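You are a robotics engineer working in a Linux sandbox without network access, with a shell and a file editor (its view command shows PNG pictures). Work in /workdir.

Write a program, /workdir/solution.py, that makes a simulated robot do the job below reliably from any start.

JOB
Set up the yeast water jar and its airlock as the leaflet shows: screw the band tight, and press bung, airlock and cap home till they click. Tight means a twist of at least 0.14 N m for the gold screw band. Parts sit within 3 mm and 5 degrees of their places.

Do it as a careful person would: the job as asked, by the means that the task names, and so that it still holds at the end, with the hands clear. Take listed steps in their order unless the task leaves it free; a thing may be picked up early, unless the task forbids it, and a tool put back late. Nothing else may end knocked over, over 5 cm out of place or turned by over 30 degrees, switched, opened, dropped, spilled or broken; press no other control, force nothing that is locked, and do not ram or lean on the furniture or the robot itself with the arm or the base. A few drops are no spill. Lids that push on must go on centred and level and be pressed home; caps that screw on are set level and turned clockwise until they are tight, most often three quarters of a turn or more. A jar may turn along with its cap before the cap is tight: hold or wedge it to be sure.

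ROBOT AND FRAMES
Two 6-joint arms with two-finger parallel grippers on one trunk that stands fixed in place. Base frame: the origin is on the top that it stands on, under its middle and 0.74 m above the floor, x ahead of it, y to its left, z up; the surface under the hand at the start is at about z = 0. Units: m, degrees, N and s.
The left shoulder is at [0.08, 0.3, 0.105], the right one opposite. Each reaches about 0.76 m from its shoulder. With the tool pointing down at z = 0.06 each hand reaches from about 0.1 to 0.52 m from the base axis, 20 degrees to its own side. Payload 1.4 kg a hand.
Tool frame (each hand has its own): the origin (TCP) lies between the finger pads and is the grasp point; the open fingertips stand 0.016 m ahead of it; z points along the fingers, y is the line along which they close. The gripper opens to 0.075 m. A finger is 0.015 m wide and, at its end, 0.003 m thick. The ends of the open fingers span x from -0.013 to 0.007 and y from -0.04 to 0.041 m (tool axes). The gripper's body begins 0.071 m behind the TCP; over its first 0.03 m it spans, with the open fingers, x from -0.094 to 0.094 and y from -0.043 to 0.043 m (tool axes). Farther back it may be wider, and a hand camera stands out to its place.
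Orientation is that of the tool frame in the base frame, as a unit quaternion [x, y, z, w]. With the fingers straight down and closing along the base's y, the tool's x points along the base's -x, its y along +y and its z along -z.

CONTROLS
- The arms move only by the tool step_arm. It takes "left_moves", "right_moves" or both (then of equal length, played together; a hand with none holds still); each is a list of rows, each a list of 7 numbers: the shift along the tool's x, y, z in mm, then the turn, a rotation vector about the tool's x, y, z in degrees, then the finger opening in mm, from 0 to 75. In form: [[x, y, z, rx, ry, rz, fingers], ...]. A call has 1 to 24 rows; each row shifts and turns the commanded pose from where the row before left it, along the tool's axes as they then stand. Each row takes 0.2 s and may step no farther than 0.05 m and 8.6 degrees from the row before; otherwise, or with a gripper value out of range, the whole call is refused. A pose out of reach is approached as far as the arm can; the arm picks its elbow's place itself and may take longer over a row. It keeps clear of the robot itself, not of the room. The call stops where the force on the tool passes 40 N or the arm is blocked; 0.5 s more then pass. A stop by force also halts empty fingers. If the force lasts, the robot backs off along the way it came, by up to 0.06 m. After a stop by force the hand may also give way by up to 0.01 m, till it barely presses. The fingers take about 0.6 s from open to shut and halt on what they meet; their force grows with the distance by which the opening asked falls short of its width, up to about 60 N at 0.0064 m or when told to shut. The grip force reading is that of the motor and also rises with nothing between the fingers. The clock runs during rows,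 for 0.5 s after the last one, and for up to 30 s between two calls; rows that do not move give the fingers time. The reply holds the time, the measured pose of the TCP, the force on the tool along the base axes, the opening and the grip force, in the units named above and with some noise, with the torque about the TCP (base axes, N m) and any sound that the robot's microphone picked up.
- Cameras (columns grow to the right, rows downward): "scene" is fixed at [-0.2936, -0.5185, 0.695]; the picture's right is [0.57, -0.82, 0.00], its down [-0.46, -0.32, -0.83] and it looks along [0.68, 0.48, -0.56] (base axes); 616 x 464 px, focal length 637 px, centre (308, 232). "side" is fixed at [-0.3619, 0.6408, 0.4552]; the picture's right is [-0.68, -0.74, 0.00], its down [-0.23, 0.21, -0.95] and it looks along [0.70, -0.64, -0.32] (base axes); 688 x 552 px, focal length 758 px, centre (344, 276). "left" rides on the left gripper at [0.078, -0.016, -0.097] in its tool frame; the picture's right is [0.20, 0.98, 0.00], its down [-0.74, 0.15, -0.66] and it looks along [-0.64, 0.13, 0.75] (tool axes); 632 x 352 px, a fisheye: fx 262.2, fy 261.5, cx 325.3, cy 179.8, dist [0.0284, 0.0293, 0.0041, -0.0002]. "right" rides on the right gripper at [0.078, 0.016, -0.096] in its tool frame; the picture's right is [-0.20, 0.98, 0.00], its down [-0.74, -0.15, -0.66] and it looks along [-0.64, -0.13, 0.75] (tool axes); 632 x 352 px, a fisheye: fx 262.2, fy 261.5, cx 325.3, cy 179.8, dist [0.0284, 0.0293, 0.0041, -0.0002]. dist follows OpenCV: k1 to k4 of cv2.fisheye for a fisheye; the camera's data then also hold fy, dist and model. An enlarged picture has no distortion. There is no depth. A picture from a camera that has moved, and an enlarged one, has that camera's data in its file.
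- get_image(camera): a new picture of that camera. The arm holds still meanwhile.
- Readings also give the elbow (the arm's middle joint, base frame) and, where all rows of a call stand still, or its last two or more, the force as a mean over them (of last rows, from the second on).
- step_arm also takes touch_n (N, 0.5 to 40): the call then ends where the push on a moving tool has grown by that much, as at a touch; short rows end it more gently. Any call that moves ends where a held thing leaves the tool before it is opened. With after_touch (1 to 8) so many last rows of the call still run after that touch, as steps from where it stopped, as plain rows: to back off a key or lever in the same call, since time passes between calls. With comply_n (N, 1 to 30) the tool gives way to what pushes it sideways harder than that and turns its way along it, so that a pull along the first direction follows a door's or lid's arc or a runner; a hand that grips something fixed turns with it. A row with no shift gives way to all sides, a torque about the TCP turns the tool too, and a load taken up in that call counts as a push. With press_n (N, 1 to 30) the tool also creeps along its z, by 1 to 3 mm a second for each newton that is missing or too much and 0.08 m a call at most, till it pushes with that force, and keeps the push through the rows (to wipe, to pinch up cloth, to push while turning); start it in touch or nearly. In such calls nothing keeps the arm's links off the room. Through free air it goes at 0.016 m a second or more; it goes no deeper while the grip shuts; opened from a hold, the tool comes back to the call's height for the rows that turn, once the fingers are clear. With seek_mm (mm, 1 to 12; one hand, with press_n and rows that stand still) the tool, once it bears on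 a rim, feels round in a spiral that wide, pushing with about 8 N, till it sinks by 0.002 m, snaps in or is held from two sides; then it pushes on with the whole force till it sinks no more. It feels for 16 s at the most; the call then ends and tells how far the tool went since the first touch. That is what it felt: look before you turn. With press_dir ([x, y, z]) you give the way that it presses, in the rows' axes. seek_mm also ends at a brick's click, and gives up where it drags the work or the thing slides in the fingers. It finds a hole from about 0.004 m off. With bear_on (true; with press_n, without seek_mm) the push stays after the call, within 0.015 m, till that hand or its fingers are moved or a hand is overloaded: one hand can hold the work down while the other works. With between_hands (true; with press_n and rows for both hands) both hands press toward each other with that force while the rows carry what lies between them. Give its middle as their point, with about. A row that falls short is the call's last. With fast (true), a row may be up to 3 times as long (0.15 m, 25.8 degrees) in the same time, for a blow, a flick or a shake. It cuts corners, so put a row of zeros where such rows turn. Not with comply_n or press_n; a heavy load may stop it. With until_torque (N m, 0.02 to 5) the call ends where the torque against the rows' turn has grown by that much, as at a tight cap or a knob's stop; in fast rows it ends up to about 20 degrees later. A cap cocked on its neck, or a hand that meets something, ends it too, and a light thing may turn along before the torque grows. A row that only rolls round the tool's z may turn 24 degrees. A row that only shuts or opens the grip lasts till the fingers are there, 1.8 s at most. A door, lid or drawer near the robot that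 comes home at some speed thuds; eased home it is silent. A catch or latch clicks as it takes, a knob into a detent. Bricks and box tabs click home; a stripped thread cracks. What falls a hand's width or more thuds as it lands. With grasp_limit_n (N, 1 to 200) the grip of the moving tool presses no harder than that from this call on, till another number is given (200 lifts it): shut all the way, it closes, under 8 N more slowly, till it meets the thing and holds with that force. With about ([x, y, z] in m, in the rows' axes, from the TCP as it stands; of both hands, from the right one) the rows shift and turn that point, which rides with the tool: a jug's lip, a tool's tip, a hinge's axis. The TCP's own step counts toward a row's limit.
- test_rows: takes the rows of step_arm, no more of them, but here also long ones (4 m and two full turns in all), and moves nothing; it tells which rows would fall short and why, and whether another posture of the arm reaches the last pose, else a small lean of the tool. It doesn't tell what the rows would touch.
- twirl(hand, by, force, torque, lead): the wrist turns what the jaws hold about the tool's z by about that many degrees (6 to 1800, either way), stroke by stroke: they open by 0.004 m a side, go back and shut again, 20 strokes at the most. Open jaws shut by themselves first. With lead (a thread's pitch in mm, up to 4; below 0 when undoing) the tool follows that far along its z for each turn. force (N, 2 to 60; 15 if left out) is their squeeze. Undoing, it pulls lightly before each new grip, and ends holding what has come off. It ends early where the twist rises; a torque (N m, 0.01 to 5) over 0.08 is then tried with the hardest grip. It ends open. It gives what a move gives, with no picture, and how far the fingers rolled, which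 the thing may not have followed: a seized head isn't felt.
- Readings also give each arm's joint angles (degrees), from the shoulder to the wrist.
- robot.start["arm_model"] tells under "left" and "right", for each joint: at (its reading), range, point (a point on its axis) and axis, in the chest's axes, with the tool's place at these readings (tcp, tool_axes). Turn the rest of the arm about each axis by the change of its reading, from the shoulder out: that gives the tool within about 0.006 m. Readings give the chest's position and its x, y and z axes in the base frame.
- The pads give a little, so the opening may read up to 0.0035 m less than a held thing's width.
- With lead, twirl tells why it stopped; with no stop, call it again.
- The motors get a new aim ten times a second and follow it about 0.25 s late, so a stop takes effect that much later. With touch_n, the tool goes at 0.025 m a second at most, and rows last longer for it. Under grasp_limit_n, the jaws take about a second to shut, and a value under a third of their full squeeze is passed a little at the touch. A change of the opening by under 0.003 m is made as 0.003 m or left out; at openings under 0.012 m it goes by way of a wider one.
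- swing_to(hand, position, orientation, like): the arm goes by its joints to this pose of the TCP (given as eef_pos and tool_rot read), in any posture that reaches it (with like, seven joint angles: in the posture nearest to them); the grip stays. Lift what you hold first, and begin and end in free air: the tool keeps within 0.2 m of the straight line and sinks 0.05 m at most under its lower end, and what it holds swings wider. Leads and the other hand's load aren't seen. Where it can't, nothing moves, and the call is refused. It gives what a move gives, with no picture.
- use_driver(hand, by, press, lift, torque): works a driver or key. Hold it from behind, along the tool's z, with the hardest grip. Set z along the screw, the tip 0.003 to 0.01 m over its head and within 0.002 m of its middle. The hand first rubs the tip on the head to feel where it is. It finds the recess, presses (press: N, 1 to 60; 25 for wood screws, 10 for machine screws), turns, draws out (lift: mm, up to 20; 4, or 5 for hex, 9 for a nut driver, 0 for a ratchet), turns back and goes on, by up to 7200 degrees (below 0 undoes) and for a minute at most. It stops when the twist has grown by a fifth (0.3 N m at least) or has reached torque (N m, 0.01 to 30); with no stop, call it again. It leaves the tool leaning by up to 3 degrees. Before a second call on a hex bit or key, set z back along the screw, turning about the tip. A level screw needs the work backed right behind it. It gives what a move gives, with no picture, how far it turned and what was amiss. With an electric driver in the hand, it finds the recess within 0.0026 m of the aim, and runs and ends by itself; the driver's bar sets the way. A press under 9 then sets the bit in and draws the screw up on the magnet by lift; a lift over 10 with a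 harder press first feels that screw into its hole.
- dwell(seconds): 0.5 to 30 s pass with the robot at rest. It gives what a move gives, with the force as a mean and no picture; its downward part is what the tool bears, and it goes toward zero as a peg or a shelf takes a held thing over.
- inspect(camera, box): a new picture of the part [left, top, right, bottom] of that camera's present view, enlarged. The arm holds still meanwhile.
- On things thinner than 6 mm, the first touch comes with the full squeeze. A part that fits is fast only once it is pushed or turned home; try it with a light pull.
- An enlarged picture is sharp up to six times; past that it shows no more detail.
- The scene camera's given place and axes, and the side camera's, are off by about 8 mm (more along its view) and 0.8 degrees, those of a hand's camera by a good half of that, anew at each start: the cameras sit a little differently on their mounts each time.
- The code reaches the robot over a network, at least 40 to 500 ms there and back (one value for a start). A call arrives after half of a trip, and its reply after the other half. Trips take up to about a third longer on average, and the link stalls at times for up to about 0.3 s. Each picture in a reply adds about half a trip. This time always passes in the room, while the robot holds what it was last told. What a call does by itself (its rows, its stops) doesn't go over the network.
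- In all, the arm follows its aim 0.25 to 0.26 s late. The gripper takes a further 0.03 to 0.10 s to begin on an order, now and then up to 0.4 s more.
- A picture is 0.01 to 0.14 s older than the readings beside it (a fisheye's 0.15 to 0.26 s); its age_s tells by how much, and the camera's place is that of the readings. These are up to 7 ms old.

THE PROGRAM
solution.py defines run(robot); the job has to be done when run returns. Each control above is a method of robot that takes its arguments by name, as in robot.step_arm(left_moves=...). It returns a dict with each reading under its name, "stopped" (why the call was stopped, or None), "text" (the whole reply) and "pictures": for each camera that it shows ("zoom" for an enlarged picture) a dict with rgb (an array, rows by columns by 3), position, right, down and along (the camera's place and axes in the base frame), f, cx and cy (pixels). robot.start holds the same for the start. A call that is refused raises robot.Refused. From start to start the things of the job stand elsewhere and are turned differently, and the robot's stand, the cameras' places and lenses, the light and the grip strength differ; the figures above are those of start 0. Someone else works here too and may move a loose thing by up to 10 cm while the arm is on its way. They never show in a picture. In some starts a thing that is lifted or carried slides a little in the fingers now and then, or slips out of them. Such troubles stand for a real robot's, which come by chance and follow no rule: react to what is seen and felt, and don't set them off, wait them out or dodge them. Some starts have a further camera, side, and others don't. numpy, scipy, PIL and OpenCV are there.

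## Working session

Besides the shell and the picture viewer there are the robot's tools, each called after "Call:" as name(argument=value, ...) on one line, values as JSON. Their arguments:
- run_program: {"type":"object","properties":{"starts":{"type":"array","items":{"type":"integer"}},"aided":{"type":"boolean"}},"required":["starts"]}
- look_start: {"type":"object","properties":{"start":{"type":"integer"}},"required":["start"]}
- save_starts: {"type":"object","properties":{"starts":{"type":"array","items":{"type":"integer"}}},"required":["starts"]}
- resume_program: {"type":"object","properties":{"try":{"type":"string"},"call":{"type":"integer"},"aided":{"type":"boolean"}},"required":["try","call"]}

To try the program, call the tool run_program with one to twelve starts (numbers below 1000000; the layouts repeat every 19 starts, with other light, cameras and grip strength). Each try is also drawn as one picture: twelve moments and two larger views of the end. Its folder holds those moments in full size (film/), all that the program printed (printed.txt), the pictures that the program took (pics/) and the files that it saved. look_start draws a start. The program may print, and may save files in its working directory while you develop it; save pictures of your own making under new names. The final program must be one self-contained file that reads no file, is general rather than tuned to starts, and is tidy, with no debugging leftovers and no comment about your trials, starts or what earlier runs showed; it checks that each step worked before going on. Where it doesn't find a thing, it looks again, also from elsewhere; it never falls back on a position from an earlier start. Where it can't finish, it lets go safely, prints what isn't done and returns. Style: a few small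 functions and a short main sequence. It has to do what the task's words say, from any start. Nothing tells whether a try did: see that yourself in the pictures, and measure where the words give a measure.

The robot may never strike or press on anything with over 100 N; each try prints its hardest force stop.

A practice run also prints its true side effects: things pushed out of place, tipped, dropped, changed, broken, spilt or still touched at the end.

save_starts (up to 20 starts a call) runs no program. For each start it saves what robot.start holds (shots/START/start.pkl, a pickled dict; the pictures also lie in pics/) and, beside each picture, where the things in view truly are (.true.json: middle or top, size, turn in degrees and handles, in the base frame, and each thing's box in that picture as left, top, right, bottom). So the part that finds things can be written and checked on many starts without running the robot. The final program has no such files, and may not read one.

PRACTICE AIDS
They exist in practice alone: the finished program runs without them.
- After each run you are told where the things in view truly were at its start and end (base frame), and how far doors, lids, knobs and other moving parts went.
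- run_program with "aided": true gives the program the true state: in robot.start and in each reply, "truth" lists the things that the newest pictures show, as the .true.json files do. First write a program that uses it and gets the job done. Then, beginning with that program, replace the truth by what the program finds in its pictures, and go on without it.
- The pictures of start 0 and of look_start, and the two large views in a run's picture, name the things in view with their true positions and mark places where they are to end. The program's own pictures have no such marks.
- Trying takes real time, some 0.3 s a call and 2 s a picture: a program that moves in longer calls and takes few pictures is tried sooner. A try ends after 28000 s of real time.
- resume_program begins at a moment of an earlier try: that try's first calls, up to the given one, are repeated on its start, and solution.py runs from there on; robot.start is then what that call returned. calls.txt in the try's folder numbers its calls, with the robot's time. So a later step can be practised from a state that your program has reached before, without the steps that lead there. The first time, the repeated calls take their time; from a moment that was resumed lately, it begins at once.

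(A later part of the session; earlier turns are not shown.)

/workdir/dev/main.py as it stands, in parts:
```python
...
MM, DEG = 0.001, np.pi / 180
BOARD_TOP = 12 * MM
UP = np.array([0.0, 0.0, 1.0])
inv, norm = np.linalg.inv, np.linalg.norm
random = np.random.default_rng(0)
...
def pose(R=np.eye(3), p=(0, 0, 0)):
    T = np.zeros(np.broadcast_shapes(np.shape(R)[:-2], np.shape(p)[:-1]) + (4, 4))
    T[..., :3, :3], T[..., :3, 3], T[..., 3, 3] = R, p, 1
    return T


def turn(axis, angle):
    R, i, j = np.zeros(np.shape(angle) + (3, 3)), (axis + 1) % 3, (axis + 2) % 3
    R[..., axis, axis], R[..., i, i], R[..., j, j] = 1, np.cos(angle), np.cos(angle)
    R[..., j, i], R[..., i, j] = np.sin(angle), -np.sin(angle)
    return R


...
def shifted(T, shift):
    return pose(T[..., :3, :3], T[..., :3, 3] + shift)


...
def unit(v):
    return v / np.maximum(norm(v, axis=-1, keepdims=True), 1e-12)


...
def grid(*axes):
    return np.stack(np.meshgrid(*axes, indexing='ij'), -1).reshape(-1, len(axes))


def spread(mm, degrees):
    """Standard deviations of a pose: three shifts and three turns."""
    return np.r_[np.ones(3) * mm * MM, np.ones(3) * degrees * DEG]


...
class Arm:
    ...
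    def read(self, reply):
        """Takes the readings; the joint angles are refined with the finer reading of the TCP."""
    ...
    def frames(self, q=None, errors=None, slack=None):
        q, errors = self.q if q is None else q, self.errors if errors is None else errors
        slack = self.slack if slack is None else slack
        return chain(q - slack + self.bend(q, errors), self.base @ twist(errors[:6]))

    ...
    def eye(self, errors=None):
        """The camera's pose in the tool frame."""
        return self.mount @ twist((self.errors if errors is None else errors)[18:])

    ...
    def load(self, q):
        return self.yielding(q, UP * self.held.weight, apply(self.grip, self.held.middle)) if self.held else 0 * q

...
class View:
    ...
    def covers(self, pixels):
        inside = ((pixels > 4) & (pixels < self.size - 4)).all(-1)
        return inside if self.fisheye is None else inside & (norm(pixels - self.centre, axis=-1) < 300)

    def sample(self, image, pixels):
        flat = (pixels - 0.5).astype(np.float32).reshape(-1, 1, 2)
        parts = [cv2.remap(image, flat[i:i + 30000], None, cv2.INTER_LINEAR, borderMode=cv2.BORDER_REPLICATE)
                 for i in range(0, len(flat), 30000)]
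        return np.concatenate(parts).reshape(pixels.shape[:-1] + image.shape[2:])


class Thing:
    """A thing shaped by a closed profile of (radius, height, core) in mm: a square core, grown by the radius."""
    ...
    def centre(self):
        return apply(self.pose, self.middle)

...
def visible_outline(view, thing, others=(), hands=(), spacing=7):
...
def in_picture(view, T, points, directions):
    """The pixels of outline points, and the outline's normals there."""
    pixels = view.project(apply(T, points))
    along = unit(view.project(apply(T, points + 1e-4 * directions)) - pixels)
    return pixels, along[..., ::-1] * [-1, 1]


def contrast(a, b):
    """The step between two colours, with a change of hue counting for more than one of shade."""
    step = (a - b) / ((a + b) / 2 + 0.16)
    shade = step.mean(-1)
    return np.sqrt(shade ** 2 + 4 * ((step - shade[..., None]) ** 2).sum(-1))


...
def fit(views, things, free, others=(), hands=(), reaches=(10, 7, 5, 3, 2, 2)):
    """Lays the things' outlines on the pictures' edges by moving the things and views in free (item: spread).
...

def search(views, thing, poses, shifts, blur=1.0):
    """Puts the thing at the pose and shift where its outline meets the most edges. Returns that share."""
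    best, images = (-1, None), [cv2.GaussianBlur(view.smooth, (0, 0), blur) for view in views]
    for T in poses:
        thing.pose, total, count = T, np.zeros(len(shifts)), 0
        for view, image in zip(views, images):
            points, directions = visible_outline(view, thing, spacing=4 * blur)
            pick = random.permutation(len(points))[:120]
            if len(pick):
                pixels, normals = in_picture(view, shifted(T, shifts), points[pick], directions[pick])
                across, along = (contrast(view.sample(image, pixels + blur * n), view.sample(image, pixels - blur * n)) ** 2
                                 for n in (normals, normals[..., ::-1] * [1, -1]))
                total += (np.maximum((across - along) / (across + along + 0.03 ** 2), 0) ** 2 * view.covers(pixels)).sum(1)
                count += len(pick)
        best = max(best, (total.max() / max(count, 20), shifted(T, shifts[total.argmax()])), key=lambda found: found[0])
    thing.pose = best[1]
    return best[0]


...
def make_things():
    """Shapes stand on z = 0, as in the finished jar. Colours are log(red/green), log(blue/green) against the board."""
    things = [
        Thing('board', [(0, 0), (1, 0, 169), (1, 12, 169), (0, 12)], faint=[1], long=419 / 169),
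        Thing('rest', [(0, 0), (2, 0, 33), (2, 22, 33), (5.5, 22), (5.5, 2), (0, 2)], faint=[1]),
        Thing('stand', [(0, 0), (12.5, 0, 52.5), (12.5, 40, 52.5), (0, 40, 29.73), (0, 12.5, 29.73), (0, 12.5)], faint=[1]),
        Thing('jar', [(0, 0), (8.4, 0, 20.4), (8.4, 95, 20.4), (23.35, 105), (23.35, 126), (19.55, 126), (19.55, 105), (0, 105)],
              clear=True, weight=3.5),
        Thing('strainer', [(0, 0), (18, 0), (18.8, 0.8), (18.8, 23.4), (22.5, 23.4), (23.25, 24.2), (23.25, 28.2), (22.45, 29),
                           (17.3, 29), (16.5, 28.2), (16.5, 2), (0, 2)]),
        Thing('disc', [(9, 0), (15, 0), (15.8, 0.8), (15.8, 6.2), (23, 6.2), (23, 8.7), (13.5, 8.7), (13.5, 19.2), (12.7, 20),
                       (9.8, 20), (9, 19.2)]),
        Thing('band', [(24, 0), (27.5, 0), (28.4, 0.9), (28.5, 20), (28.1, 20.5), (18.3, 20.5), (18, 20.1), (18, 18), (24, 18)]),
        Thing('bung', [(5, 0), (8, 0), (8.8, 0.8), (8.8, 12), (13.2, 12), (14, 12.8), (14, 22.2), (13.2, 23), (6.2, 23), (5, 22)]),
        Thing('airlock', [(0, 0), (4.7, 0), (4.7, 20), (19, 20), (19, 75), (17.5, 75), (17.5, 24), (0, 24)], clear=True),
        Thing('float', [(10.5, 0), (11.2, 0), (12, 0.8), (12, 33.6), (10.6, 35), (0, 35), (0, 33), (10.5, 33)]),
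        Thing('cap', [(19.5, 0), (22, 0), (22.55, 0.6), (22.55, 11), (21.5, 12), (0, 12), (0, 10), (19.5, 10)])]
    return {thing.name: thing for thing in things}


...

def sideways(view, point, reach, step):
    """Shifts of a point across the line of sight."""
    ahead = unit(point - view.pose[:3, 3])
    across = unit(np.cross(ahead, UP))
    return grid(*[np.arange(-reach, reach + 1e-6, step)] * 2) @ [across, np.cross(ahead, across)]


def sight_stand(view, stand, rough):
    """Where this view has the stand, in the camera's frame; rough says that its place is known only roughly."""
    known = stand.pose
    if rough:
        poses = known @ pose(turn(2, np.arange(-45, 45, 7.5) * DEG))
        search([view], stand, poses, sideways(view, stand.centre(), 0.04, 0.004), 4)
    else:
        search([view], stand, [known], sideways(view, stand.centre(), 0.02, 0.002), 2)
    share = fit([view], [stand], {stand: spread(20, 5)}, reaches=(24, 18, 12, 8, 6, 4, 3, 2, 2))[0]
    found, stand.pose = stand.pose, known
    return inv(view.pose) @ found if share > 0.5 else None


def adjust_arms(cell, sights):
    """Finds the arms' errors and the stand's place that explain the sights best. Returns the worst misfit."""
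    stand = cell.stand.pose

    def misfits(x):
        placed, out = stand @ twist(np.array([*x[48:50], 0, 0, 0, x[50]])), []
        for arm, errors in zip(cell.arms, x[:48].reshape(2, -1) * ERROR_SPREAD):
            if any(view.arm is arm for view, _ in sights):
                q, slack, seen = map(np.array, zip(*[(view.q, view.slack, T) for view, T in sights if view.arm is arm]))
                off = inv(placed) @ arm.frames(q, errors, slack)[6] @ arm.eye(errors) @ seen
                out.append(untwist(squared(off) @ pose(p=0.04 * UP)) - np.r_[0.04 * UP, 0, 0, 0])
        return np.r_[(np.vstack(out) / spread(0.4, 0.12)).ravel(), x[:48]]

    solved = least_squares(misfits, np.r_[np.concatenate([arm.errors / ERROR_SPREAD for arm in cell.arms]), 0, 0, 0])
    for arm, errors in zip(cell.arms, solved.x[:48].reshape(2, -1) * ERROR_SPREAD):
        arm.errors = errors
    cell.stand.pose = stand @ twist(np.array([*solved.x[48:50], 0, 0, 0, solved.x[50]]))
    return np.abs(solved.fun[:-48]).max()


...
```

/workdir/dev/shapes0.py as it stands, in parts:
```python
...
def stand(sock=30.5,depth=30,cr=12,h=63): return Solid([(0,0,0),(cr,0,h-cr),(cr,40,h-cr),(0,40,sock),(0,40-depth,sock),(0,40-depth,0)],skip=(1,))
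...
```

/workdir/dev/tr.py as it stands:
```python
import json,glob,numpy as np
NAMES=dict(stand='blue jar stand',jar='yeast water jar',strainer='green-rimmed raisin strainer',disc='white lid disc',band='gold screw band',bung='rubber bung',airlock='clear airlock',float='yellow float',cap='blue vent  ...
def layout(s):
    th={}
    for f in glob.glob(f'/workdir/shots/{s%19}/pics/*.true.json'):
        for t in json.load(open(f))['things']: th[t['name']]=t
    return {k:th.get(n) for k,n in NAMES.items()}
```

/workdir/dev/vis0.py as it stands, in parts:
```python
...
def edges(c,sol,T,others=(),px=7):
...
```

View /workdir/pics/w.png

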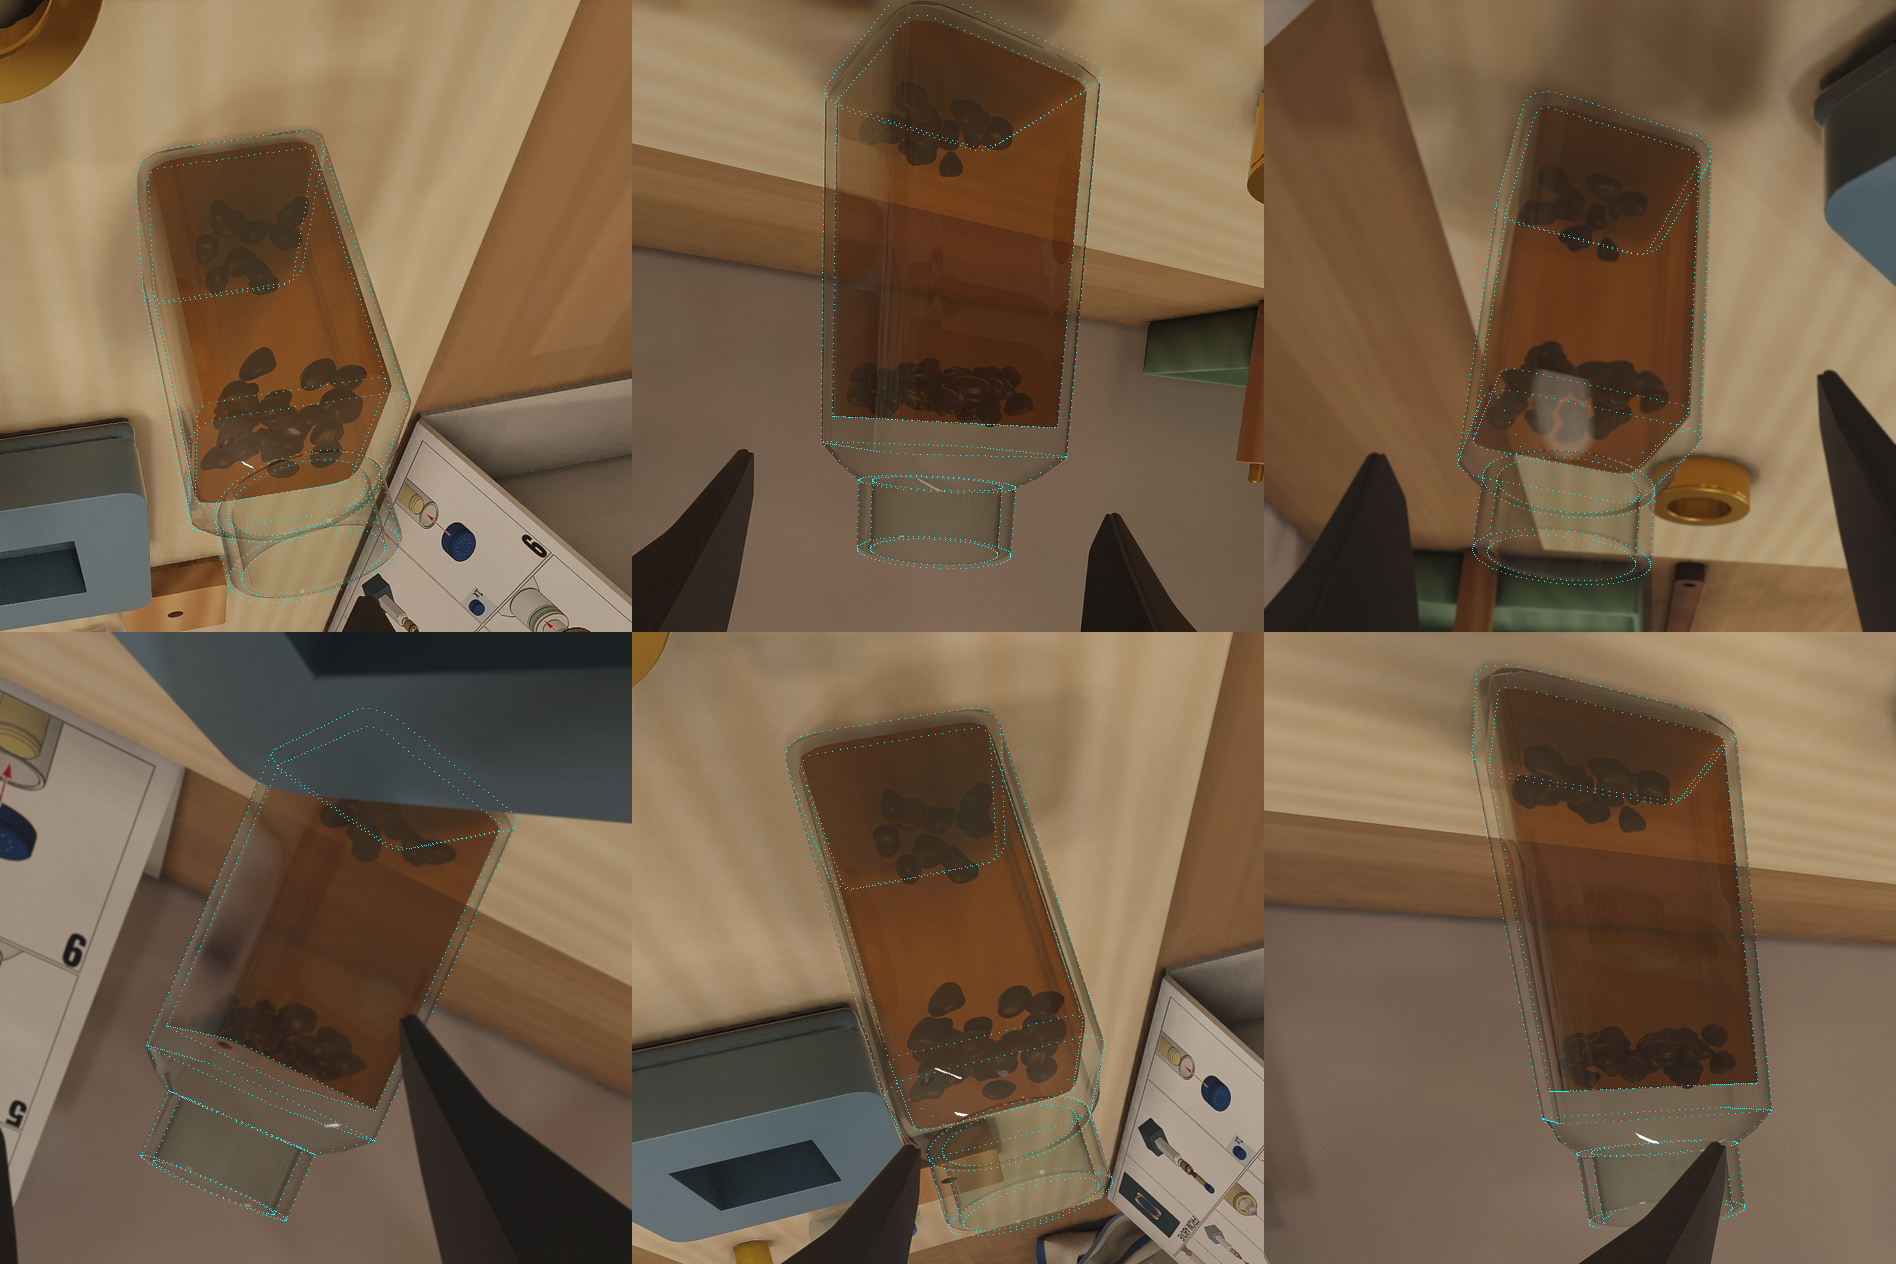

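```bash
cd /workdir && python3 - <<'E'
s=open('src/d_cell.py').read()
a=s.index("        Thing('jar'");b=s.index("        Thing('strainer'")
s=s[:a]+"""        Thing('jar', [(0, 2.5), (4.1, 2.5, 21.1), (4.1, 87, 21.1), (0, 87), (0, 0), (7, 0, 20.3), (8.5, 1.5, 20.3), (8.5, 95, 20.3),
                      (23.4, 105), (23.4, 126), (19.5, 126), (19.5, 105), (0, 105)], clear=True, faint=[5], weight=3.5),
"""+s[b:]
a=s.index("        Thing('airlock'");b=s.index("        Thing('float'")
s=s[:a]+"""        Thing('airlock', [(0, 0), (4.1, 0), (4.9, 0.8), (4.9, 19), (19, 19), (19, 22.6), (19, 75), (17, 75), (17, 22.6), (5, 22.6),
                          (5, 58.1), (4.1, 59), (0, 59)], clear=True, faint=[8]),
"""+s[b:]
open('src/d_cell.py','w').write(s)

s=open('src/c_see.py').read()
a=s.index("def search(")
s=s[:a]+'''def search(views, thing, poses, shifts, blur, others=(), hands=()):
    """Each pose at the shift where the thing's outline meets the most edges, best first."""
    found, images = [], [cv2.GaussianBlur(view.smooth, (0, 0), blur) for view in views]
    for T in poses:
        thing.pose, total, count = T, np.zeros(len(shifts)), 0
        for view, image in zip(views, images):
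            points, directions = visible_outline(view, thing, others, hands, spacing=4 * blur)
            pick = random.permutation(len(points))[:160]
            if len(pick):
                pixels, normals = in_picture(view, shifted(T, shifts), points[pick], directions[pick])
                across, along = (contrast(view.sample(image, pixels + blur * n), view.sample(image, pixels - blur * n)) ** 2
                                 for n in (normals, normals[..., ::-1] * [1, -1]))
                total += (np.maximum((across - along) / (across + along + 0.03 ** 2), 0) ** 2 * view.covers(pixels)).sum(1)
                count += len(pick)
        found.append((total.max() / max(count, 20), shifted(T, shifts[total.argmax()])))
    return [T for _, T in sorted(found, key=lambda entry: -entry[0])]


def locate(views, thing, poses, shifts, blur, freedom, others=(), hands=(), tries=4):
    """Fits the thing from the likeliest poses and keeps the best fit. Returns the share of its outline on edges."""
    fits = []
    for thing.pose in search(views, thing, poses, shifts, blur, others, hands)[:tries]:
        reaches = np.r_[np.geomspace(4 * blur, 3, 7), 2, 2]
        fits.append((fit(views, [thing], {thing: freedom}, others, hands, reaches)[0], thing.pose))
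    share, thing.pose = max(fits, key=lambda entry: entry[0])
    return share


def sideways(view, point, reach, step):
    """Shifts of a point across the line of sight."""
    ahead = unit(point - view.pose[:3, 3])
    across = unit(np.cross(ahead, UP))
    return grid(*[np.arange(-reach, reach + 1e-6, step)] * 2) @ [across, np.cross(ahead, across)]


'''
open('src/c_see.py','w').write(s)

s=open('src/e_find.py').read()
a=s.index("def sideways(");b=s.index("def adjust_arms")
s=s[:a]+'''def sight_stand(view, stand, rough):
    """Where this view has the stand, in the camera's frame; rough says that its place is known only roughly."""
    known = stand.pose
    poses = [shifted(known @ pose(turn(2, yaw * DEG)), depth * MM * view.pose[:3, 2])
             for yaw in (np.arange(-45, 45, 6) if rough else (-3, 0, 3)) for depth in (-24, -12, 0, 12, 24)]
    shifts = sideways(view, stand.centre(), *((0.04, 0.004) if rough else (0.024, 0.002)))
    share = locate([view], stand, poses, shifts, 4, spread(20, 5), tries=5)
    found, stand.pose = stand.pose, known
    return inv(view.pose) @ found if share > 0.66 else None


'''+s[b:]
open('src/e_find.py','w').write(s)
E
./build.sh; cat > dev/t3.py <<'E'
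import sys,time;sys.path.insert(0,'/workdir/dev')
import main
from main import *
from rec import *
import tr
_l=main.locate
def loc(*a,**k):
    s=_l(*a,**k);print(round(s,2),end=' ');return s
main.locate=loc
for d in sys.argv[1:]:
    cell,V,D=load(d);L=tr.layout(int(d.split('start')[-1]));t=time.time()
    for a in cell.arms: a.errors=np.zeros(24)
    cell.stand.pose=pose(p=[*(np.array(L['stand']['centre'][:2])+random.normal(0,.012,2)),BOARD_TOP]);sights=[]
    for v in V:
        if v.tag!='cal': continue
        a=v.arm;v.pose=a.frames(v.q,a.errors,v.slack)[6]@a.eye()
        s=sight_stand(v,cell.stand,not any(w.arm is a for w,_ in sights))
        if s is not None: sights.append((v,s));print('(%.1f)'%adjust_arms(cell,sights),end=' ')
    print(cell.stand.pose[:3,3]*1e3,L['stand']['centre'],time.time()-t)
E
python3 dev/t3.py runs/012_start55 runs/012_start57 runs/012_start37 runs/011_start38
```

```text
0.91 (0.0) 0.92 (0.9) 0.93 (1.3) 0.77 (1.3) 0.75 (1.4) 0.88 (1.5) [355.65 167.6   12.  ] [0.35, 0.17, 0.032] 5.100634574890137
0.93 (0.0) 0.87 (0.6) 0.93 (0.6) 0.91 (1.8) 0.97 (2.3) 0.97 (1.9) 0.89 (2.0) 0.94 (2.0) 0.93 (2.0) 0.94 (2.0) 0.87 (2.0) 0.86 (2.0) 0.88 (2.0) 0.87 (2.2) [328.27  33.97  12.  ] [0.335, 0.037, 0.032] 12.776113986968994
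0.9 (0.0) 0.91 (0.5) 0.93 (1.9) 0.93 (2.1) 0.91 (2.1) 0.9 (2.1) 0.95 (2.8) 0.85 (2.8) 0.88 (2.8) 0.88 (2.8) 0.81 (2.8) 0.85 (2.8) 0.82 (2.8) 0.86 (2.8) [284.72  15.74  12.  ] [0.284, 0.014, 0.032] 13.384955883026123
0.95 (0.1) 0.95 (0.4) 0.8 (1.4) 0.95 (1.3) 0.97 (1.5) 0.95 (1.7) 0.95 (1.5) 0.9 (1.5) 0.93 (1.5) 0.86 (1.5) 0.86 (1.5) 0.87 (1.5) 0.88 (1.7) 0.85 (1.6) [327.88  35.57  12.  ] [0.335, 0.037, 0.032] 13.474853515625
```

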